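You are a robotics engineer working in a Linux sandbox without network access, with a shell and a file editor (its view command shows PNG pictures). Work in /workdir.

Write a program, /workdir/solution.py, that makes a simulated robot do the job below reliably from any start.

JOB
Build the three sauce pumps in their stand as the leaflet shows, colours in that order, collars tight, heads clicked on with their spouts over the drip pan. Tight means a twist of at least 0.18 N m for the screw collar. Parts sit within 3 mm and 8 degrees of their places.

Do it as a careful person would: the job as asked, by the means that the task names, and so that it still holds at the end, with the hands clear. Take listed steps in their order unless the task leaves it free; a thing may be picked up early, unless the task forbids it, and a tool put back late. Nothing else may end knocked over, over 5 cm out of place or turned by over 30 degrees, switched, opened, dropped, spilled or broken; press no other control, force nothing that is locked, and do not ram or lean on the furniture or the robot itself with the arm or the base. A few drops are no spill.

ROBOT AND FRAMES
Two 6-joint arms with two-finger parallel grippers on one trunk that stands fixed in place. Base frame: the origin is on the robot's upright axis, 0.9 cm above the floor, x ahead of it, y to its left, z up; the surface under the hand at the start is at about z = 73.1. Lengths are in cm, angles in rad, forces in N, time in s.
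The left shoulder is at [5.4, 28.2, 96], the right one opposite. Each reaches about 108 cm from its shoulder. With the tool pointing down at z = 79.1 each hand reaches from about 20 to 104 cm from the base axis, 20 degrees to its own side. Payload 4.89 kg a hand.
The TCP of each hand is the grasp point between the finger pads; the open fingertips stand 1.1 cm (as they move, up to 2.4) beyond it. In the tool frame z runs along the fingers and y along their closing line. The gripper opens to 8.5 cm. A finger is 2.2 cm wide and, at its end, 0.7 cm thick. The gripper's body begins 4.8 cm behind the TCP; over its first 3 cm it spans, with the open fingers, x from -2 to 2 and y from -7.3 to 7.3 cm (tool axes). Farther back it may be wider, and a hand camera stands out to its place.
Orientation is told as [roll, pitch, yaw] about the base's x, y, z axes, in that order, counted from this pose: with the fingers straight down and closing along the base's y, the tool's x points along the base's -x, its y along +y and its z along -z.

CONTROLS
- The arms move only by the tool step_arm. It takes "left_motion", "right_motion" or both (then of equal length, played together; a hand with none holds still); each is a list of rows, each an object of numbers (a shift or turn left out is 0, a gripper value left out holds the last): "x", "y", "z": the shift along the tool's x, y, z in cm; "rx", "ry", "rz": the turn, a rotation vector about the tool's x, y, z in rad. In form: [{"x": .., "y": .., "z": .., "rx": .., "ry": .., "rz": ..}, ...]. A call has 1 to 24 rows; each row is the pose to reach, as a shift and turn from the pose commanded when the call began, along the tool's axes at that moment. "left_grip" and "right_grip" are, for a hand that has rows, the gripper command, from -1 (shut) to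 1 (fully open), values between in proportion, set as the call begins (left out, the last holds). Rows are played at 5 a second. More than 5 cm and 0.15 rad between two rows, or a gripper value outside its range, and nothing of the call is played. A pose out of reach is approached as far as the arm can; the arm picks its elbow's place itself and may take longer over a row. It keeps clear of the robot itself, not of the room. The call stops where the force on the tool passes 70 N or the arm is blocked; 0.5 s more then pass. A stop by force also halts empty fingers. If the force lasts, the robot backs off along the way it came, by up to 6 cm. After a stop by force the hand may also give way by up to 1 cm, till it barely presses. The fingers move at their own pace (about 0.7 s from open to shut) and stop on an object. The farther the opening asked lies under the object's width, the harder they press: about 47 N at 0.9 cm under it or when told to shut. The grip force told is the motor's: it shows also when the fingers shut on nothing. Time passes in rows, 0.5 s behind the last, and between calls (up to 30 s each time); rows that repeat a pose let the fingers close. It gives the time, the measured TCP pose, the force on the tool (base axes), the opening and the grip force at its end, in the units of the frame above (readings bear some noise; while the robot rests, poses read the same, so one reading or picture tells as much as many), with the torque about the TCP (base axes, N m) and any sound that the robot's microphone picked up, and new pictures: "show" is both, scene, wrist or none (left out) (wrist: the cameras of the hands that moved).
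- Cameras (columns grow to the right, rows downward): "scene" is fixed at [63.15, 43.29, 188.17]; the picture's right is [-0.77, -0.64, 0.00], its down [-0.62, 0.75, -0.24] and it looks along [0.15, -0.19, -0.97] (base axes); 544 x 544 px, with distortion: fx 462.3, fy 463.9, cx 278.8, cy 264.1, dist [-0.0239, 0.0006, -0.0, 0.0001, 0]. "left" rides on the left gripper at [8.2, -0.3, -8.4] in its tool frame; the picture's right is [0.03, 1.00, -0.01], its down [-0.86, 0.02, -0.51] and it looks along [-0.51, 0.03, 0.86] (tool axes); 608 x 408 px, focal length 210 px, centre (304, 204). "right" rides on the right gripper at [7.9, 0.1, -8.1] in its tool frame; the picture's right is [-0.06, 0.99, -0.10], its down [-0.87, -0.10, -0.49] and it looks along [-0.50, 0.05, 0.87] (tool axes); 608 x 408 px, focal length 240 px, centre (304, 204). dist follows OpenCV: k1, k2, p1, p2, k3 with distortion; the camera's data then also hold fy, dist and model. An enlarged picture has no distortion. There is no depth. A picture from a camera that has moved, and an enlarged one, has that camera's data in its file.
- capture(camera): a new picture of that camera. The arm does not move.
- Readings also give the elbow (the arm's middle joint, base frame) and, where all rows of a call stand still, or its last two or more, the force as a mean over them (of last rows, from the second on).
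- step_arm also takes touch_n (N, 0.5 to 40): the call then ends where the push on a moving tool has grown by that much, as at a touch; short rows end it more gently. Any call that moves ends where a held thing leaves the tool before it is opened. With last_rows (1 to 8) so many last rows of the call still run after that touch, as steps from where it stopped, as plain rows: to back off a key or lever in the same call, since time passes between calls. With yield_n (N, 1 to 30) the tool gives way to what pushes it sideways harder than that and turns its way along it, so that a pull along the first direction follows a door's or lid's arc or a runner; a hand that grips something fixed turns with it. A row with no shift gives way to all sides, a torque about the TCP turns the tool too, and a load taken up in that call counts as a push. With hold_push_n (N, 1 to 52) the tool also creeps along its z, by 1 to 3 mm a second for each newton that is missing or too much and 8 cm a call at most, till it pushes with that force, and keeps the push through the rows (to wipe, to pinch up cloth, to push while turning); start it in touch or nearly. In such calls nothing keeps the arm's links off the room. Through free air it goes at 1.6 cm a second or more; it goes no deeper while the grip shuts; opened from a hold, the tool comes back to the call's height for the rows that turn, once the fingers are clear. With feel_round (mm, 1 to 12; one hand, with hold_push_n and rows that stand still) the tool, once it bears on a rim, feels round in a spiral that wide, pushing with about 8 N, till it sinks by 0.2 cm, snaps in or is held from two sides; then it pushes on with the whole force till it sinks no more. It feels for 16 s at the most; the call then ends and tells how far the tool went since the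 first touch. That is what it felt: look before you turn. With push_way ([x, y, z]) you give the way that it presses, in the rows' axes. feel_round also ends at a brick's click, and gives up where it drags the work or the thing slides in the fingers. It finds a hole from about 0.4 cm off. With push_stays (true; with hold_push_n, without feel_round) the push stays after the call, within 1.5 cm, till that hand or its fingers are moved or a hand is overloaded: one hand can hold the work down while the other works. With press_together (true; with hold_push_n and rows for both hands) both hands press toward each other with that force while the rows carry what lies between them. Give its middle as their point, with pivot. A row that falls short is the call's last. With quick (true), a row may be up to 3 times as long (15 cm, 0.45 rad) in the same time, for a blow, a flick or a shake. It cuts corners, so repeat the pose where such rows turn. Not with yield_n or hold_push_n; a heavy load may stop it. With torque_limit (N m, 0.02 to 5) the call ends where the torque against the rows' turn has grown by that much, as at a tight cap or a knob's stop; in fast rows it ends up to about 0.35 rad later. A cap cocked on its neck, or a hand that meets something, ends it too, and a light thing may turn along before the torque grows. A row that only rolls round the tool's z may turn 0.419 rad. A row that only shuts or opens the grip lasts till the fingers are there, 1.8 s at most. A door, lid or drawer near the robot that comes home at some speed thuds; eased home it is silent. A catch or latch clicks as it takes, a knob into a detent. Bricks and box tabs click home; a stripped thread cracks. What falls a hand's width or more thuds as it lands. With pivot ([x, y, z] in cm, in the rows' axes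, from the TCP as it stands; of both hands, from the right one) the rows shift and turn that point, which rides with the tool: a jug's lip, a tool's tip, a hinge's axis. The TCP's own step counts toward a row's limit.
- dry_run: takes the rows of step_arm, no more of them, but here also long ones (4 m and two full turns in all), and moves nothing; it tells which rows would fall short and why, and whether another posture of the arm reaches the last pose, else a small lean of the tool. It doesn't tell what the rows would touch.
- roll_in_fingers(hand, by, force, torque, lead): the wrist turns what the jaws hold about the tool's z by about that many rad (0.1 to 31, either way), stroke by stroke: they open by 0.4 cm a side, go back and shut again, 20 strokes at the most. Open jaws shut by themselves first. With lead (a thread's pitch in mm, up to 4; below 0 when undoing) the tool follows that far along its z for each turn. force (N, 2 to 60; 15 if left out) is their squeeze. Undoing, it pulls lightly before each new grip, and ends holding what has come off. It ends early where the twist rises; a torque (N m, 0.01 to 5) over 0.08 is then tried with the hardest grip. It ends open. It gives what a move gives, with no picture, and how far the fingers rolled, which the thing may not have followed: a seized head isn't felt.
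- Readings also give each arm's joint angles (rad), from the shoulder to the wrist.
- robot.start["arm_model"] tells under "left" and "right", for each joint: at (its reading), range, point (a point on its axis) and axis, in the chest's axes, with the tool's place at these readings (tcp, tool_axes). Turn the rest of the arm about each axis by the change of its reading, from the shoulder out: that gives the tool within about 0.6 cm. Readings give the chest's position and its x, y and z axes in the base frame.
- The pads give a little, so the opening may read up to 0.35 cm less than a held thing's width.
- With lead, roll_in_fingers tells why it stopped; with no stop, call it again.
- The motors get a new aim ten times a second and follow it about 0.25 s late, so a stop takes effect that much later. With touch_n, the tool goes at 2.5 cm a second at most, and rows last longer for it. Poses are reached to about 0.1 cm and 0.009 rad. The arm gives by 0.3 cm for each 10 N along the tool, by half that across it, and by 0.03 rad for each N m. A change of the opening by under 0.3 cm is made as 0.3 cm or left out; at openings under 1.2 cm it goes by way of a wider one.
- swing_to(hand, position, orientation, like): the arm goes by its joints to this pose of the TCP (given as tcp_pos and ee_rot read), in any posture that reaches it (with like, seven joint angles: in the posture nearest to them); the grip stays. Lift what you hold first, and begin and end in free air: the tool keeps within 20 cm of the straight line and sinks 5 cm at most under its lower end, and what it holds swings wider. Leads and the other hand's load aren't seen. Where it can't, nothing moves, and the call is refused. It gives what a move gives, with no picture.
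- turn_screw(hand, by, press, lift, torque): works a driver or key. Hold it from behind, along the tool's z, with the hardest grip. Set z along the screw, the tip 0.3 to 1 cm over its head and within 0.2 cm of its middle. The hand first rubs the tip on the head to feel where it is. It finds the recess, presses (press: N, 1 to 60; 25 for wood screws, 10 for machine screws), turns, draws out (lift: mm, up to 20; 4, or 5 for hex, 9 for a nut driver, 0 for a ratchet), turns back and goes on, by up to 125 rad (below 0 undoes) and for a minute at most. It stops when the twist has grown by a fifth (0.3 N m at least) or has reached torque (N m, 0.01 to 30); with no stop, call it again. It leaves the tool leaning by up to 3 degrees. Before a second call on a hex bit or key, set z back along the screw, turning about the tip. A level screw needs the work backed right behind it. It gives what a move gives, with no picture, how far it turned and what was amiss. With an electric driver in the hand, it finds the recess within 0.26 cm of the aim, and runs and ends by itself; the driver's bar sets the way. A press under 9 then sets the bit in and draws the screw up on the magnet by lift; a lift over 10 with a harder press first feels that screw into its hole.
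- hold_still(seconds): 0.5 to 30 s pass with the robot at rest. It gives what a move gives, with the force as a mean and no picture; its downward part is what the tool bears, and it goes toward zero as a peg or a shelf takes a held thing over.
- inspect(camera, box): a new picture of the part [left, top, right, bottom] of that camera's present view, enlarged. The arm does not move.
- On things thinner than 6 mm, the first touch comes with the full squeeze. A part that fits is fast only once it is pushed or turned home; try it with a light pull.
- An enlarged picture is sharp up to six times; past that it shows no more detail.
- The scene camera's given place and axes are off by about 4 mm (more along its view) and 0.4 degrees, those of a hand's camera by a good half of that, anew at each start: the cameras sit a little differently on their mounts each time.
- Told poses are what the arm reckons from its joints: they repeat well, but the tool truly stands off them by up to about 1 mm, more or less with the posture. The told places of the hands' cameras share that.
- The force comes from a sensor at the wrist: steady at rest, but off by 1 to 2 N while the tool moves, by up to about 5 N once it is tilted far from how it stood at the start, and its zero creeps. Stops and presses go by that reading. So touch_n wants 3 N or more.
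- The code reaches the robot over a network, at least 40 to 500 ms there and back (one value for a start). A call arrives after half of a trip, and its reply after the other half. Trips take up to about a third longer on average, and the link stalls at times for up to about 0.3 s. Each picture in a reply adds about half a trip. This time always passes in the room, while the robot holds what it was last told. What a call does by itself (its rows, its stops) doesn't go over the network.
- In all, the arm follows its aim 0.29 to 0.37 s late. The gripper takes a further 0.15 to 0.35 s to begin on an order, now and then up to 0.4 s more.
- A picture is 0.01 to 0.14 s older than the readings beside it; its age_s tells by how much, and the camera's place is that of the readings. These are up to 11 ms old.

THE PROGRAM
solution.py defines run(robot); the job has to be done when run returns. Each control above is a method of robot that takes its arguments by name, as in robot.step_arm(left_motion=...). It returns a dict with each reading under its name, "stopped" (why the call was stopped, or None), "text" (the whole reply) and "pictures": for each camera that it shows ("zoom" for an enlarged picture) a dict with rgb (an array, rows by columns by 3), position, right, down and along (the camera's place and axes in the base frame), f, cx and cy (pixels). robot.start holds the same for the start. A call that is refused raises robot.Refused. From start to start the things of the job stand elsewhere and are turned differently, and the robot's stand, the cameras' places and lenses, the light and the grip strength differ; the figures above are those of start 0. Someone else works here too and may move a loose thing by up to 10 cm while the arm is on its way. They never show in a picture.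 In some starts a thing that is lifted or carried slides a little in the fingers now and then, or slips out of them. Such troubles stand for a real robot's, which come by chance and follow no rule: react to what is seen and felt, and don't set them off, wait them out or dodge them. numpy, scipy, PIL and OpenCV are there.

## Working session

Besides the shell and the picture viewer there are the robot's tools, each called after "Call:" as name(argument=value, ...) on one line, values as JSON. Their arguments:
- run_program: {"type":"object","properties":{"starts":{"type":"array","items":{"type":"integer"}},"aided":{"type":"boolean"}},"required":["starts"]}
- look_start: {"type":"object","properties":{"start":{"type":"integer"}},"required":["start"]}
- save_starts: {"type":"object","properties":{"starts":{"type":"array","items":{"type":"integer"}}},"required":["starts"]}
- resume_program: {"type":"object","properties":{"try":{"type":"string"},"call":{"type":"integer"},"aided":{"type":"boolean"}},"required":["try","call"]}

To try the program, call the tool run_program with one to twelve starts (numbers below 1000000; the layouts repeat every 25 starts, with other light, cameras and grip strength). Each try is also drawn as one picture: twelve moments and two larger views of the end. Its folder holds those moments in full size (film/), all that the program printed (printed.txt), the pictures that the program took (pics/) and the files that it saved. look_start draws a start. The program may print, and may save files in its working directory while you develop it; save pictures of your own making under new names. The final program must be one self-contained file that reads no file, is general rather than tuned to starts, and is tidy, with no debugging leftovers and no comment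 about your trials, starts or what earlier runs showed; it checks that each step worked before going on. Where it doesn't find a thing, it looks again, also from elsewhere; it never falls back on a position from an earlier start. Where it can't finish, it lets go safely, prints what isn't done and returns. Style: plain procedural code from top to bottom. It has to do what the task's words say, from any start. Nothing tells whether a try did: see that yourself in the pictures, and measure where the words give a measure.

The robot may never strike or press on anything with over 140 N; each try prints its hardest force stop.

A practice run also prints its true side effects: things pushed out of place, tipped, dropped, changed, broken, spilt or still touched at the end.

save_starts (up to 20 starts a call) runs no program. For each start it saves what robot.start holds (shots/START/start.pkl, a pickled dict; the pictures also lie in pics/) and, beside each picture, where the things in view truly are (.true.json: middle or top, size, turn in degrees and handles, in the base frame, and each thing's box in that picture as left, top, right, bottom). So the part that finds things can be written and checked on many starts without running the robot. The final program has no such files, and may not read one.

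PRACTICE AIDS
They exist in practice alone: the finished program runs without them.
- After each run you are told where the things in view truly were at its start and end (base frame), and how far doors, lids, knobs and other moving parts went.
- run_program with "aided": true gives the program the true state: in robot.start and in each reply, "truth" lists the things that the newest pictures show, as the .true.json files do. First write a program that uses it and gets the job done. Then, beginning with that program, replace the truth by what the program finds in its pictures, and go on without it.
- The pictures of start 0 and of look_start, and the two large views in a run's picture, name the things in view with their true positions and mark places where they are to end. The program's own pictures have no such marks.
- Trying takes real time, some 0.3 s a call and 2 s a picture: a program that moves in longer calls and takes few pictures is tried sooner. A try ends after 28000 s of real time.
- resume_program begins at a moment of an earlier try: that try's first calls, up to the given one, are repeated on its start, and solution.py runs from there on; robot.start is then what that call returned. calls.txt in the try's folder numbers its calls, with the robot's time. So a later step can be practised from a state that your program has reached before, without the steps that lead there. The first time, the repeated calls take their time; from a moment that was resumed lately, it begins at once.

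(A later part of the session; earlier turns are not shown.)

```bash
cd /workdir && cat src/45_search.py src/50_plan.py
```

```text
# ----------------------------------------------------------------------------
# Vision: search the table for a kind of thing
# ----------------------------------------------------------------------------

BENCH = (54.0, 120.0, -48.0, 92.0)


def grain_of(world, picture):
    """For each pixel, the strength and the (doubled) way of the unexplained edges near it."""
    x, y = picture.slopes
    tensor = np.dstack([(x * x + y * y).sum(2), (y * y - x * x).sum(2), -2 * (x * y).sum(2)])
    unexplained = picture.free.copy()
    for thing in world.things:
        for corners in thing.shape.solids:
            seen = apply(inverse(camera_of(picture)) @ thing.pose, corners)
            if seen[:, 2].min() > 1:
                blot(unexplained, pixels_of(picture, seen))
    unexplained = cv2.erode(unexplained, np.ones((5, 5)))
    tensor *= unexplained[..., None] / np.sqrt(tensor[..., :1] + 16)
    height = camera_of(picture)[2, 3] - world.table
    tensor = cv2.GaussianBlur(tensor, (0, 0), 0.28 * picture.f / height)
    return np.dstack([tensor / (tensor[..., :1] + 2.5), unexplained])


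def hint_of(world, picture, grain, tint):
    """For each pixel: is it of this tint and near an edge, and does it stand out of the table?"""
    per_cm = picture.f / (camera_of(picture)[2, 3] - world.table)
    narrow, wide = (2 * round(radius * per_cm) + 1 for radius in (0.4, 2.0))
    spot, ground = (cv2.medianBlur(picture.rgb, size) + np.float32(20) for size in (narrow, wide))
    fitting = (cv2.blur(tinted(picture.colours, tint), (3, 3)) * grain[..., 3]
               * ramp(cv2.dilate(grain[..., 0], np.ones((wide, wide))), 0.3, 0.6))
    standing_out = ramp(np.abs(spot / ground - 1).max(axis=2), 0.03, 0.2)
    return np.dstack([fitting, fitting * standing_out, grain[..., 3]])


def sketch(shape, azimuth, elevation, count=40):
    """A few edge points, and points a step along their edges, as seen from a direction."""
    index, rim = outline(shape, shape.middle + (spin(z=azimuth) @ spin(y=-elevation))[:3, 0] * 45)
    sums = np.cumsum(np.linalg.norm(shape.way[index], axis=1) * np.where(rim, 1, 0.5))
    index = index[np.searchsorted(sums, (np.arange(count) + 0.5) / count * sums[-1])]
    return np.concatenate([shape.at[index], shape.at[index] + 0.1 * unit(shape.way[index])])


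def sightings(picture, points):
    """The pixels of points, and how much the picture counts for each."""
    seen = apply(inverse(camera_of(picture)), points)
    pixels = pixels_of(picture, seen)
    return pixels, sample(picture.free, pixels) * ramp(np.linalg.norm(seen, axis=-1), 72, 40)


def edge_scores(shape, poses, picture, grain, sketches):
    """For many poses of a shape: the share of its edges that is found, and that is in view."""
    poses = (inverse(camera_of(picture)) @ poses).astype(np.float32)
    eyes = unit(-np.einsum("ni,nij->nj", poses[:, :3, 3], poses[:, :3, :3]) - shape.middle)
    sides = np.column_stack([np.arctan2(eyes[:, 1], eyes[:, 0]), np.arcsin(eyes[:, 2])])
    sides, which = np.unique((sides / 0.3).round() @ (1, 1j), return_inverse=True)
    for side in set(sides) - set(sketches):
        sketches[side] = sketch(shape, 0.3 * side.real, 0.3 * side.imag).astype(np.float32)
    points = np.array([sketches[side] for side in sides])[which]
    pixels, ahead = np.split(pixels_of(
        picture, points @ poses[:, :3, :3].transpose(0, 2, 1) + poses[:, None, :3, 3]), 2, axis=1)
    x, y = np.moveaxis(ahead - pixels, -1, 0)
    found = sample(grain, pixels)
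    agreeing = (found[..., 1] * (x * x - y * y) + found[..., 2] * 2 * x * y) / (x * x + y * y + 1e-6)
    return np.array([(agreeing * found[..., 3]).mean(axis=1), found[..., 3].mean(axis=1)])


def candidates(world, kind, pictures, area, count):
    """The poses on the table at which a kind of thing fits the pictures best."""
    _, tint, alike, rests = KINDS[kind]
    shape = new_thing(world, kind, None).shape
    size = shape.size
    spacing = 1.0 if size > 9 else 0.6
    spots = np.stack(np.meshgrid(np.arange(*area[:2], spacing), np.arange(*area[2:], spacing),
                                 world.table), axis=-1)[:, :, 0]
    grains = [grain_of(world, picture) for picture in pictures]
    hints = [hint_of(world, *pair, tint) for pair in zip(pictures, grains)]
    sketches, poses, scores = {}, [], []
    for tilt, height in rests:
        rest = spin(x=tilt) @ shift(*-shape.middle)
        rise = height * shape.scale - apply(rest, shape.corners)[:, 2].min()
        pixels, weights = zip(*(sightings(picture, spots + rise * UP) for picture in pictures))
        weights = weights / (np.sum(weights, axis=0) + 0.3)
        hint = sum(sample(*pair) * share[..., None] for *pair, share in zip(hints, pixels, weights))
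        hint /= hint[..., 2:] + 0.1
        likely = hint[..., 0] > 0.35
        alike_here = 1 if tilt % math.pi else alike
        yaws = max(1, math.ceil(math.tau * size / (1.4 * spacing * alike_here)) if alike_here else 1)
        for yaw in np.arange(yaws) * math.tau / (yaws * max(alike_here, 1)):
            batch = np.tile(spin(z=yaw) @ rest, (likely.sum(), 1, 1))
            batch[:, :3, 3] += spots[likely] + rise * UP
            shares = np.zeros((2, len(batch)))
            for picture, grain, weight in zip(pictures, grains, weights[:, likely]):
                used = weight > 0.05
                if used.any():
                    shares[:, used] += weight[used] * edge_scores(shape, batch[used], picture,
                                                                  grain, sketches)
            score = shares[0] / (shares[1] + 0.15) + 0.25 * (size < 9) * hint[likely, 1]
            best = np.argsort(-score)[:400]
            poses.append(batch[best])
            scores.append(score[best])
    poses, scores = np.concatenate(poses), np.concatenate(scores)
    marks = poses[:, :3] @ np.array([[*shape.middle, 1], [0, 0, 0, 1], [0, 3 * (alike == 1), 0, 1]]).T
    chosen = []
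    while len(chosen) < count and len(scores) and scores.max() > 0.2:
        best = scores.argmax()
        chosen.append(poses[best])
        scores[np.linalg.norm(marks - marks[best], axis=1).max(axis=1) < 2.2] = 0
    return chosen


def colours_inside(thing, picture, others):
    """The colours of the picture where it shows the thing."""
    eye = camera_of(picture)[:3, 3]
    skin = thing.shape.skin[::1 + len(thing.shape.skin) // 150]
    points = apply(thing.pose, skin + 0.2 * unit(thing.shape.middle - skin))
    pixels, weights = sightings(picture, points[None])
    shown = weights[0] > 0.05
    for other in others:
        if other is not thing and length(middle_of(other) - middle_of(thing)) < 25:
            into = inverse(other.pose)
            shown &= ~crossings(other.shape, apply(into, points), apply(into, eye))[0]
    return sample(picture.colours, pixels)[0][shown]


def colours_of(world, thing, pictures):
    return np.concatenate([colours_inside(thing, picture, world.things) for picture in pictures])


def hue_of(colours):
    """The hue of the vivid ones among colours: about 0 for red and 1 for yellow."""
    red, green, blue = colours[tinted(colours, "vivid") > 0.5].T
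    return float(np.median((green - blue) / (red - blue))) if len(red) > 4 else math.nan


def colouring(world, thing, pictures):
    """How well the colours agree where the pictures should show a thing, 0 to 1."""
    colours = colours_of(world, thing, pictures)
    if thing.hue is not None and not abs(hue_of(colours) - thing.hue) < 0.22:
        return 0.0
    return float(ramp(tinted(colours, thing.tint).sum() / (len(colours) + 50), 0.0, 0.45))


def match(world, thing, pictures, **freedom):
    """Fit a thing; tell how well its edges and its colours agree with the pictures, 0 to 1."""
    return fit(thing, pictures, world.things, **freedom) * colouring(world, thing, pictures)


def depths_in(thing, other):
    """How deep each point of a thing's skin lies in another thing; negative outside."""
    points = apply(inverse(other.pose) @ thing.pose, thing.shape.skin[::3])
    return -np.min([depth_outside(planes, points) for planes in other.shape.planes], axis=0)


def overlaps(world, thing):
    """Whether a thing would stand where another one is."""
    return any((depths_in(thing, other) > -0.15).mean() > 0.4 or depths_in(other, thing).max() > 0.6
               for other in without(world.things, thing)
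               if length(middle_of(other) - middle_of(thing)) < thing.shape.size + other.shape.size)


def search(world, kind, pictures, count=1, area=BENCH, hue=None):
    """Add up to count things of a kind to the world; also give the places that leave doubt."""
    trials = [new_thing(world, kind, pose, hue)
              for pose in candidates(world, kind, pictures, area, 12 + 3 * count)]
    own_size = {"growth": 0.1, "doubt": 1.5} if kind == "leaflet" else {}
    rated = [(match(world, thing, pictures, play=LOOSE, **own_size), thing) for thing in trials]
    found, hunches = [], []
    for share, thing in sorted(rated, key=lambda pair: -pair[0]):
        if len(found) == count or overlaps(world, thing):
            continue
        if share > (0.4 if thing.shape.size > 9 else 0.5):
            found.append(thing)
            world.things.append(thing)
        elif share > 0.25 and all(length(middle_of(thing) - point) > 8 for point in hunches):
            hunches.append(middle_of(thing))
    return found, hunches[:4]


def by_hue(hues):
    """The names of three hues, of which one is each sauce's; None if they are too alike."""
    if np.diff(np.sort(hues)).min() > 0.08:
        return [("red", "brown", "yellow")[rank] for rank in np.argsort(np.argsort(hues))]
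    return None


# ----------------------------------------------------------------------------
# Planning: grips, free spots and ways through the air
# ----------------------------------------------------------------------------

APPROACH = 6.0
TILTS = np.radians(np.arange(-135, 136, 15))

# Ways to hold each kind: the point between the pads, the width there, how far the tips reach
# past that point, the closing lines (degrees about z from y), the tilts about them, and a cost.
ALL_ROUND = range(0, 360, 30)
HOLDS = {
    "stand": [((0, 3.55, 4.0), 6.8, 1.5, (0, 180), TILTS, 0),
              ((0, 0.45, 4.0), 0.6, 0.9, (0, 180), TILTS, 1),
              ((-4, 2.9, 3.6), 2.44, 1.5, (90, 270), TILTS, 2),
              ((4, 2.9, 3.6), 2.44, 1.5, (90, 270), TILTS, 2)],
    "rack": [((0, 6, 9.9), 5.0, 1.8, (0, 180), TILTS, 0)],
    "plate": [((0, 0, 3.5), 6.0, 0.65, (90, 270), TILTS, 0),
              ((0, 0, 3.8), 6.0, 0.6, (90, 270), TILTS, 1)],
    "pan": [((0, 0, 1.4), 5.24, 0.8, (0, 180), TILTS, 0),
            ((0, -2.52, 1.8), 0.2, 0.4, (0, 180), [0], 1),
            ((0, 2.52, 1.8), 0.2, 0.4, (0, 180), [0], 1)],
    "bottle": [((0, 0, 8.0), 5.38, 1.1, (0, 90, 180, 270), TILTS, 0),
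               ((0, 0, 10.6), 3.14, 0.7, ALL_ROUND, TILTS[6:13], 1.5)],
    "barrel": [((0, 0, 11.3), 2.1, 0.8, range(0, 360, 15), TILTS[3:16], 0),
               ((0, 0, 8.0), 2.1, 0.6, range(0, 360, 15), TILTS[np.abs(TILTS) > 0.7], 0),
               ((0, 0, 1.8), 0.75, 0.25, range(0, 360, 15), TILTS[np.abs(TILTS) > 0.7], 2)],
    "plunger": [((0, 0, 6.5), 1.2, 1.0, ALL_ROUND, TILTS, 0)],
    "collar": [((0, 0, 1.1), 4.16, 0.6, ALL_ROUND, TILTS, 0)],
    "head": [((0, 0, 1.7), 3.1, 0.9, (50, 70, 90, 110, 130, 230, 250, 270, 290, 310), TILTS, 0)],
}


def grips_of(thing):
    """The ways to hold a thing, each with its tool pose in the thing's frame."""
    scale = thing.shape.scale
    return [SimpleNamespace(
        pose=shift(*np.multiply(point, scale)) @ spin(z=math.radians(line)) @ spin(y=tilt)
        @ DOWN @ shift(z=bite - fingertip(width * scale)),
        width=width * scale, opening=width * scale + 1, cost=cost)
        for point, width, bite, lines, tilts, cost in HOLDS[thing.kind]
        for line in lines for tilt in tilts]


def obstacles(things):
    return cKDTree(np.concatenate([np.empty((0, 3))]
                                  + [apply(thing.pose, thing.shape.skin) for thing in things]))


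def gaps(world, tree, centres, radii, enough):
    """The room around each ball, up to enough."""
    room = np.minimum(centres[..., 2] - world.table - radii, enough)
    for radius in np.unique(radii):
        alike = radii == radius
        nearest = tree.query(centres[:, alike], distance_upper_bound=radius + enough)[0]
        room[:, alike] = np.minimum(room[:, alike], nearest - radius)
    return room


def clearance(world, tree, hand, poses, balls, enough=2.5):
    """For each tool pose, the least room around the fingers and around the rest of the arm."""
    joints = posture(hand, poses).joints
    links = np.concatenate([np.linspace(joints[:, k], joints[:, k + 1], count, axis=1)[:, 1:]
                            for k, count in enumerate((6, 3, 3))], axis=1)
    centres = balls[:, :3] @ poses[:, :3, :3].transpose(0, 2, 1) + poses[:, None, :3, 3]
    radii = np.concatenate([balls[:, 3], np.full(links.shape[1], 6.5)])
    room = gaps(world, tree, np.concatenate([centres, links], axis=1), radii, enough)
    return room[:, radii < 1].min(axis=1), room[:, radii >= 1].min(axis=1)


def effort(hand, poses):
    """What it costs an arm to hold each tool pose; endless where it can't."""
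    held = posture(hand, poses)
    tilt = np.arccos(np.clip(-poses[..., 2, 2], -1, 1))
    cost = 1.5 * tilt ** 2 + 0.05 * held.angles[..., 3] ** 2 + 0.5 * ramp(held.stretch, 77, 81)
    return np.where(held.reached & (tilt < 1.2), cost, np.inf)


def grip_costs(world, grips, poses, tree=None):
    """The cost of each (pose of a thing, hand, grip), of taking or leaving the thing there."""
    tools = np.asarray(poses)[:, None] @ np.array([grip.pose for grip in grips])
    openings = np.array([grip.opening for grip in grips])
    costs = []
    for hand in world.hands:
        cost = effort(hand, tools) + [grip.cost for grip in grips]
        cost[~posture(hand, shift(z=APPROACH) @ tools).reached] = np.inf
        cost[~posture(hand, tools @ shift(z=-APPROACH)).reached] = np.inf
        for opening in np.unique(openings) if tree else ():
            for back, shut in ((0, 0), (0, 1), (0.4 * APPROACH, 0), (APPROACH, 0)):
                tried = np.isfinite(cost) & (openings == opening)
                fingers, rest = clearance(world, tree, hand, tools[tried] @ shift(z=-back),
                                          gripper_balls(opening - shut), 1.5)
                crowding = 0.4 * ramp(fingers, 0.8, 0) ** 2 + 0.4 * ramp(rest, 1.5, 0)
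                cost[tried] += np.where((fingers > 0.06) & (rest > 0.2), crowding, np.inf)
        costs.append(cost)
    return np.stack(costs, axis=1)


def footprint(thing, pose=None):
    points = apply(thing.pose if pose is None else pose, thing.shape.skin)
    return thinned(points[:, :2], 1.0)


def inside_table(world, points):
    """How far points (x, y) lie inside the part of the table that things were found on."""
    return -(points @ world.border[:, :2].T + world.border[:, 2]).max(axis=-1)


def free_poses(world, thing, shunned=()):
    """Roomy places all over the table to put a thing down, off the shunned footprints."""
    others = without(world.things, *family(thing))
    taken = cKDTree(np.concatenate([*map(footprint, others), *shunned,
                                    *(footprint(other, other.home) for other in others)]))
    spots = np.mgrid[BENCH[0]:BENCH[1]:2, BENCH[2]:BENCH[3]:2].reshape(2, -1).T
    poses, costs = [], []
    for tilt in [tilt for tilt, height in KINDS[thing.kind][3] if height == 0][:1]:
        for yaw in turns(12):
            rest = yaw @ spin(x=tilt) @ shift(*-thing.shape.middle)
            rest[2, 3] += world.table - apply(rest, thing.shape.corners)[:, 2].min()
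            covered = spots[:, None] + footprint(thing, rest)
            room = taken.query(covered, distance_upper_bound=8)[0].min(axis=1)
            margin = inside_table(world, covered).min(axis=1)
            cost = (2 * ramp(room, 8, 0) ** 2 + ramp(margin, 6, 0)
                    + 0.02 * np.linalg.norm(spots - middle_of(thing)[:2], axis=1))
            order = [k for k in np.argsort(cost) if room[k] > 1.5 and margin[k] > 0]
            cells = np.unique((spots[order] / 16).round(), axis=0, return_index=True)[1]
            poses += [shift(*spots[order[k]]) @ rest for k in cells]
            costs += [cost[order[k]] for k in cells]
    return np.reshape(poses, (-1, 4, 4)), np.array(costs)


def raised(hand, pose, level):
    """A pose lifted to a level, and drawn in toward the shoulder as far as that needs."""
    pose = shift(z=max(0.0, level - pose[2, 3])) @ pose
    inward = unit(SHOULDER[:2] * (1, hand.side) - pose[:2, 3])
    while posture(hand, pose).stretch > 80.8:
        pose = shift(*0.5 * inward) @ pose
    return pose


def travel(world, hand, goal, opening=None):
    """Go to a pose through the air, high enough for the arm and its load to pass everything."""
    balls = gripper_balls(max(hand.opening, opening or 0))
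    if hand.load:
        points = thinned(apply(hand.hold, hand.load.shape.skin), 1.2)
        balls = np.concatenate([balls, np.column_stack([points, np.full(len(points), 0.4)])])
    tree = obstacles(without(world.things, *family(hand.load)))
    for level in world.table + np.arange(0 if hand.load else 16, 42, 2.0):
        start, end = raised(hand, hand.aim, level), raised(hand, goal, level)
        passage = np.array([start] + between(hand, start, end, 1.5))
        if np.min(clearance(world, tree, hand, passage, balls)) > 1.5:
            break
    stops = [hand.aim, start, end, goal]
    path = [pose for one, two in zip(stops, stops[1:]) if max(apart(one, two)) > 0.001
            for pose in between(hand, one, two, 3.5 if hand.load else 4.5) + [two]]
    if not play(hand, path + [goal], opening):
        raise Mishap(f"the {hand.name} arm was stopped: {hand.reply['stopped']}")


def rest_pose(hand):
    return shift(48, 50 * hand.side, 110) @ DOWN


def take_turn(world, hand):
    """Get the other hand out of this one's way."""
    for other in without(world.hands, hand):
        if apart(other.aim, rest_pose(other))[0] > 1:
            travel(world, other, rest_pose(other))
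```

```bash
cd /workdir && cat src/60_look.py src/70_carry.py
```

```text
# ----------------------------------------------------------------------------
# Looking: the survey, the leaflet, and finding a thing again
# ----------------------------------------------------------------------------

COUNTS = {"bottle": 3, "pan": 1, "stand": 1, "rack": 1, "head": 3, "collar": 3, "plate": 3,
          "barrel": 3}


def around(point, reach):
    return point[0] - reach, point[0] + reach, point[1] - reach, point[1] + reach


def snap(hand, points=None):
    """A picture from a hand's camera: its whole view, or enlarged around these points."""
    if points is None:
        return make_picture(hand, hand.robot.capture(camera=hand.name)["pictures"][hand.name])
    size = np.array(hand.lens.rgb.shape[1::-1])
    pixels = np.clip(pixels_of(hand.lens, apply(inverse(hand.tool @ hand.mount), points)), 0, size)
    half = size / 2 * np.clip(((np.ptp(pixels, axis=0) + 24) / size).max(), 0.22, 0.9)
    middle = np.clip((pixels.min(axis=0) + pixels.max(axis=0)) / 2, half, size - half)
    part = [int(value) for value in (*(middle - half), *(middle + half))]
    return make_picture(hand, hand.robot.inspect(camera=hand.name, box=part)["pictures"]["zoom"])


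def look_at(world, point, radius, distance=28.0, hands=None, earlier=(), slants=(0.15, 0.4, 0.7)):
    """Take a picture of what lies round a point, from a clear side unlike the earlier ones."""
    views = np.array([shift(*point) @ heading @ spin(y=slant) @ roll @ spin(y=0.3) @ DOWN
                      for heading in turns(12) for slant in slants for roll in turns(12)])
    tree = obstacles(world.things)
    best = (np.inf, None, None)
    for hand in hands or world.hands:
        tools = views @ shift(*-hand.mount[:3, 3] - distance * spin(y=-0.3)[:3, 2])
        eyes = (tools @ hand.mount)[:, :3, 3]
        sights = np.linspace(point + 3 * unit(eyes - point), eyes, 20, axis=1)
        cost = (effort(hand, tools) + 0.02 * np.linalg.norm(tools[:, :3, 3] - hand.aim[:3, 3], axis=1)
                + 2 * ramp(tree.query(sights, distance_upper_bound=2)[0].min(axis=1), 2, 0))
        for picture in earlier:
            camera = camera_of(picture)
            cost += 2 * ramp(unit(eyes - point) @ unit(camera[:3, 3] - point), 0.85, 1)
            cost += 1.5 * ramp(tools[:, :3, 1] @ picture.tool[:3, 1], -0.5, 1)
        cost[np.min(clearance(world, tree, hand, tools, gripper_balls(OPEN)), axis=0) < 2] = np.inf
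        if cost.min() < best[0]:
            best = (cost.min(), hand, tools[cost.argmin()])
    _, hand, tool = best
    if hand is None:
        if distance > 55:
            raise RuntimeError("no hand gets a view of the place")
        return look_at(world, point, radius, distance + 10, hands, earlier, slants)
    take_turn(world, hand)
    travel(world, hand, tool, OPEN)
    return snap(hand, point + radius * np.concatenate([np.eye(3), -np.eye(3)]))


def sweep(world, rows):
    """Pictures of the whole table from high above it; rows are (x, z, tilt) of the tool."""
    pictures = []
    for hand, stations in zip(world.hands, ([68, 43, 18], [-32, -6])):
        for x, z, tilt in rows:
            for y in stations:
                if not move(hand, shift(x, y, z) @ spin(y=-tilt) @ DOWN, opening=OPEN):
                    raise RuntimeError(f"the {hand.name} arm was stopped in its survey")
                pictures.append(snap(hand))
            stations.reverse()
        move(hand, rest_pose(hand))
    return pictures


def place_camera(hand):
    """Find where the camera sits on the hand, by the open fingers in its picture."""
    pads = SimpleNamespace(shape=pads_shape(hand.opening), pose=hand.tool, tint="any", parts=[])
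    picture = snap(hand, apply(hand.tool, pads.shape.corners))
    picture.free[:] = 1
    told = hand.mount
    if fit(pads, [picture], play=FIXED, doubt=0.3, mount=(0.3, 0.3, 0.3, 0, 0, 0)) < 0.4:
        hand.mount = told


def find_table(world, pictures):
    """Get a first idea of the table's height, as that at which a bottle fits best."""
    trials = []
    for world.table in np.arange(71.5, 77, 1.0):
        for pose in candidates(world, "bottle", pictures, BENCH, 2):
            bottle = new_thing(world, "bottle", pose)
            share = match(world, bottle, pictures, play=UPRIGHT, growth=0.03, doubt=0.6)
            trials.append((share, bottle.pose[2, 3], bottle.shape.scale))
    share, world.table, world.scale = max(trials, default=(0, None, world.scale))
    return share > 0.45


def calibrate(world, hand, thing):
    """Trim the camera's axes, the table's height and the set's scale by four views of a thing."""
    pictures = []
    for distance in (34, 27, 31, 27):
        pictures.append(look_at(world, middle_of(thing), min(thing.shape.size + 3, 13), distance,
                                [hand], pictures))
    thing.pose = shift(*thing.pose[:3, 3]) @ spin(z=yaw_of(thing.pose))
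    if match(world, thing, pictures, play=UPRIGHT, growth=0.02, mount=CAMERA_PLAY) < 0.35:
        raise Mishap(f"the {thing.kind} is not where it was seen")
    rise = shift(z=thing.pose[2, 3] - world.table)
    world.table, world.scale = thing.pose[2, 3], thing.shape.scale
    for other in without(world.things, thing, *all_of(world, "leaflet")):
        other.shape, other.pose = sized(other.shape, world.scale), rise @ other.pose


def two_looks(world, point, radius, **how):
    first = look_at(world, point, radius, **how)
    return [first, look_at(world, point, radius, hands=[first.hand], earlier=[first], **how)]


def find_all(world, kind, count, pictures, area=BENCH, hue=None):
    """Find so many things of a kind; look closer where there is doubt, and at last everywhere."""
    found, hunches = search(world, kind, pictures, count, area, hue)
    hunches += [apply(rack.pose, (0, y, 1)) for rack in all_of(world, "rack") for y in (6, 12)]
    hunches += [np.array([x, y, world.table]) for x in np.arange(BENCH[0] + 12, BENCH[1] - 10, 19)
                for y in np.arange(BENCH[2] + 14, BENCH[3], 28)]
    for point in hunches:
        if len(found) < count:
            closer = two_looks(world, point, 15)
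            found += search(world, kind, closer, count - len(found), around(point, 18), hue)[0]
    if len(found) < count:
        raise RuntimeError(f"a {kind} was not found")
    return found


def name_colours(world, parts, pictures):
    """Tell three coloured parts apart, by a closer look if need be."""
    hues = [hue_of(colours_of(world, part, pictures)) for part in parts]
    if not by_hue(hues):
        hues = [hue_of(colours_of(world, part, two_looks(world, middle_of(part), 12)))
                for part in parts]
    if not by_hue(hues):
        raise RuntimeError(f"the colours of the {parts[0].kind}s can't be told apart")
    for part, hue, name in zip(parts, hues, by_hue(hues)):
        part.hue, part.colour = hue, name


def survey(world):
    """Find everything on the table, and tell the coloured parts apart."""
    for hand in world.hands:
        move(hand, raised(hand, hand.aim, 108), opening=OPEN)
        move(hand, rest_pose(hand))
        place_camera(hand)
    pictures = sweep(world, [(68, 110, 0.0), (86, 108, 0.25)])
    if not find_table(world, pictures):
        pictures += sweep(world, [(60, 106, 0.0), (76, 106, 0.0)])
        if not find_table(world, pictures):
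            raise RuntimeError("the table with the parts was not found")
    leaflet = find_all(world, "leaflet", 1, pictures)
    for hand, kind in zip(world.hands[::-1], ("head", "bottle")):
        calibrate(world, hand, min(find_all(world, kind, 2, pictures),
                                   key=lambda thing: apart(thing.pose, rest_pose(hand))[0]))
    world.things = leaflet
    for kind, count in COUNTS.items():
        found = find_all(world, kind, count, pictures)
        if found[0].tint == "vivid":
            name_colours(world, found, pictures)
        if kind == "plate":
            x, y, _ = np.mean([thing.pose[:3, 3] for thing in found], axis=0)
            block = new_thing(world, "block", shift(x, y, world.table) @ spin(z=yaw_of(found[0].pose)))
            match(world, block, pictures)
            block.parts = found
            world.things.append(block)
        if kind == "rack":
            rack = found[0]
            rack.parts = [new_thing(world, "plunger", rack.pose @ shift(x * world.scale, 0, 0.48))
                          for x in RACK_HOLES]
            world.things += rack.parts


def read_leaflet(world):
    """The colours from left to right, as the view from above and the bottles' step agree."""
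    leaflet = all_of(world, "leaflet")[0]
    panels = ([(14.1, 7.5), (16.4, 7.5), (18.7, 7.5)], [(7.1, 21.2), (8.8, 20.6), (10.5, 20.0)])
    patch = np.mgrid[-0.5:0.6:0.1, -0.5:0.6:0.1, 0:1].reshape(3, -1).T
    pictures, readings = [], []
    for _ in range(4):
        point = apply(leaflet.pose @ SHEET, (12, 13, 0))
        pictures.append(look_at(world, point, 15, 38, earlier=pictures))
        match(world, leaflet, pictures[-1:])
        for panel in panels:
            pixels, weights = sightings(pictures[-1], np.array(
                [apply(leaflet.pose, leaflet.shape.scale * apply(SHEET @ shift(x, y), patch))
                 for x, y in panel]))
            order = weights.min() > 0 and by_hue([*map(hue_of, sample(pictures[-1].colours, pixels))])
            if order and order in readings:
                return order
            readings.append(order)
    raise RuntimeError("the leaflet could not be read")


def still_there(world, thing, pictures, play=LOOSE):
    """Bring the known pose of a thing up to date; tell whether it is seen there."""
    before = thing.pose
    if refit(thing, pictures, world.things, play) * colouring(world, thing, pictures) > 0.42:
        return True
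    place(thing, before)
    return False


def find_again(world, thing, guesses=()):
    """Search for a thing that may have moved: at some likely poses, nearby, and then all over."""
    point = middle_of(thing)
    point[2] = min(point[2], world.table + 4)
    pictures = two_looks(world, point, 18, distance=32)
    for holder in all_of(world, "rack") + all_of(world, "block"):
        if any(part is thing for part in holder.parts) and not still_there(world, holder, pictures):
            return find_again(world, holder)
    for pose in [thing.pose, *guesses]:
        place(thing, pose)
        if still_there(world, thing, pictures, FREE):
            return None
    known, world.things = world.things, without(world.things, *family(thing))
    try:
        return place(thing, find_all(world, thing.kind, 1, pictures, around(point, 25), thing.hue)[0].pose)
    finally:
        world.things = known


# ----------------------------------------------------------------------------
# Picking up and putting down
# ----------------------------------------------------------------------------

EXTRA_MOVE = 4.0


def alike_poses(thing, pose):
    return pose @ turns(KINDS[thing.kind][2] or 24)


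def cheapest(costs):
    return np.unravel_index(costs.argmin(), costs.shape)


def plan_move(world, thing, goals, goal_costs=0.0):
    """The hand and grip that bring a thing to a goal, or to a stop from which that can be done."""
    grips = grips_of(thing)
    tree = obstacles(without(world.things, *family(thing)))
    take = grip_costs(world, grips, [thing.pose], tree)
    leave = grip_costs(world, grips, goals, tree) + np.reshape(goal_costs, (-1, 1, 1))
    poses, onward = goals, leave
    if np.isfinite(take.min()) and (take + leave).min() > take.min() + leave.min() + EXTRA_MOVE:
        stops, stop_costs = free_poses(world, thing)
        at_stops = grip_costs(world, grips, stops, tree)
        for _ in range(2):
            beyond = (at_stops + onward.min(axis=0)).min(axis=(1, 2)) + stop_costs + EXTRA_MOVE
            onward = np.concatenate([leave, at_stops + beyond[:, None, None]])
        poses = np.concatenate([goals, stops])
    if not np.isfinite((take + onward).min()):
        return None
    pose, hand, grip = cheapest(take + onward)
    return SimpleNamespace(hand=world.hands[hand], grip=grips[grip], goal=poses[pose],
                           final=pose < len(goals))


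def grasp(world, hand, thing, grip):
    """Look at a thing once more and shut the fingers on it."""
    take_turn(world, hand)
    above = thing.pose @ grip.pose @ shift(z=-APPROACH)
    room = clearance(world, obstacles(world.things), hand, above[None], gripper_balls(OPEN))
    travel(world, hand, above, OPEN if np.min(room) > 0.5 else grip.opening)
    if not still_there(world, thing, [snap(hand, apply(thing.pose, thing.shape.corners * 1.2))]):
        raise Mishap(f"the {thing.kind} is not where it was seen")
    tool = thing.pose @ grip.pose
    set_opening(hand, grip.opening)
    if not play(hand, between(hand, hand.aim, tool @ shift(z=-4)) + [tool] * 2, touch_n=6):
        raise Mishap(f"the fingers met something on their way to the {thing.kind}")
    set_opening(hand, grip.width - 1.5)
    if abs(hand.opening - grip.width) > 0.35 or hand.opening < 0.1:
        raise Mishap(f"the fingers did not get the {thing.kind}")
    detach(world, thing)
    hand.load, hand.width, hand.hold = thing, hand.opening, inverse(hand.tool) @ thing.pose


def lift(world, hand):
    """Lift the load, and draw it out from under whatever stands over it."""
    move(hand, shift(z=3.5) @ hand.aim, 1.0)
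    points = apply(hand.load.pose, hand.load.shape.skin)
    others = obstacles(without(world.things, *family(hand.load))).data
    roof = cKDTree(others[others[:, 2] > points[:, 2].max(), :2])
    covered = points[roof.query(points[:, :2])[0] < 0.5, :2]
    if len(covered):
        way = unit(hand.tool[:2, 3] - covered.mean(axis=0))
        move(hand, shift(*way * (np.ptp(covered @ way) + 1.5)) @ hand.aim, touch_n=6)


def release(hand):
    """Open the fingers a little and draw them back."""
    hand.load = None
    set_opening(hand, hand.opening + 1.0)
    move(hand, hand.aim @ shift(z=-APPROACH), 1.5)


def hover(world, hand, goal, height, beneath=()):
    """Hold the load over a goal and see how it sits in the fingers; give the picture."""
    load = hand.load
    travel(world, hand, raised(hand, shift(z=height) @ goal @ inverse(hand.hold), 0))
    picture = snap(hand, np.concatenate([apply(load.pose, load.shape.corners), *beneath]))
    if refit(load, [picture], family(load), IN_FINGERS, hand.tool) < 0.35:
        raise Mishap(f"the {load.kind} is askew in the fingers")
    hand.hold = inverse(hand.tool) @ load.pose
    return picture


def set_down(hand, goal):
    """Lower the load till it bears at a goal, and let go of it."""
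    tool = goal @ inverse(hand.hold)
    if move(hand, shift(z=0.8) @ tool, 0.5, touch_n=6):
        move(hand, shift(z=-0.2) @ tool, 0.15, touch_n=5)
    release(hand)


def put_down(world, hand, goal):
    hover(world, hand, goal, 3.5)
    set_down(hand, goal)


def give_up_load(world, hand, origin):
    """After a mishap, put back what the hand still holds, and get the hand clear."""
    try:
        if hand.load:
            travel(world, hand, raised(hand, shift(z=3.5) @ origin @ inverse(hand.hold), 0))
            return set_down(hand, origin)
    except Mishap as mishap:
        print(mishap)
    return release(hand)


def make_room(world, thing):
    """Move the neighbour aside that keeps the hands from a thing."""
    movable = [other for other in without(world.things, thing) if other.pump is None
               and other.kind not in ("stand", "leaflet", "block", "plate", "plunger")]
    movable.sort(key=lambda other: length(middle_of(other) - middle_of(thing)) - other.shape.size)
    choices = sorted(([other] for other in movable[:5]), key=lambda one: one[0].kind == "rack")
    for gone in choices + [movable[:3]]:
        tree = obstacles(without(world.things, thing, *sum(map(family, gone), [])))
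        if np.isfinite(grip_costs(world, grips_of(thing), [thing.pose], tree).min()):
            if gone[0].kind == "rack" and gone[0].home is None:
                gone[0].home = gone[0].pose
            zone = [np.array(ring(radius, 0))[:, :2] + middle_of(thing)[:2] for radius in (4, 8)]
            return carry(world, gone[0], *free_poses(world, gone[0], zone))
    raise RuntimeError(f"the {thing.kind} can't be reached")


def carry(world, thing, goals, goal_costs=0.0, finish=put_down):
    """Bring a thing to one of the goals; after a mishap, find it and begin again."""
    for _ in range(10):
        plan, origin = plan_move(world, thing, goals, goal_costs), thing.pose
        if not plan:
            make_room(world, thing)
            continue
        try:
            grasp(world, plan.hand, thing, plan.grip)
            origin = thing.pose
            lift(world, plan.hand)
            if plan.final:
                return finish(world, plan.hand, plan.goal)
            put_down(world, plan.hand, plan.goal)
        except Mishap as mishap:
            print(f"{mishap}; trying again")
            give_up_load(world, plan.hand, origin)
            find_again(world, thing, [origin, plan.goal])
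    raise RuntimeError(f"the {thing.kind} could not be brought to its place")
```

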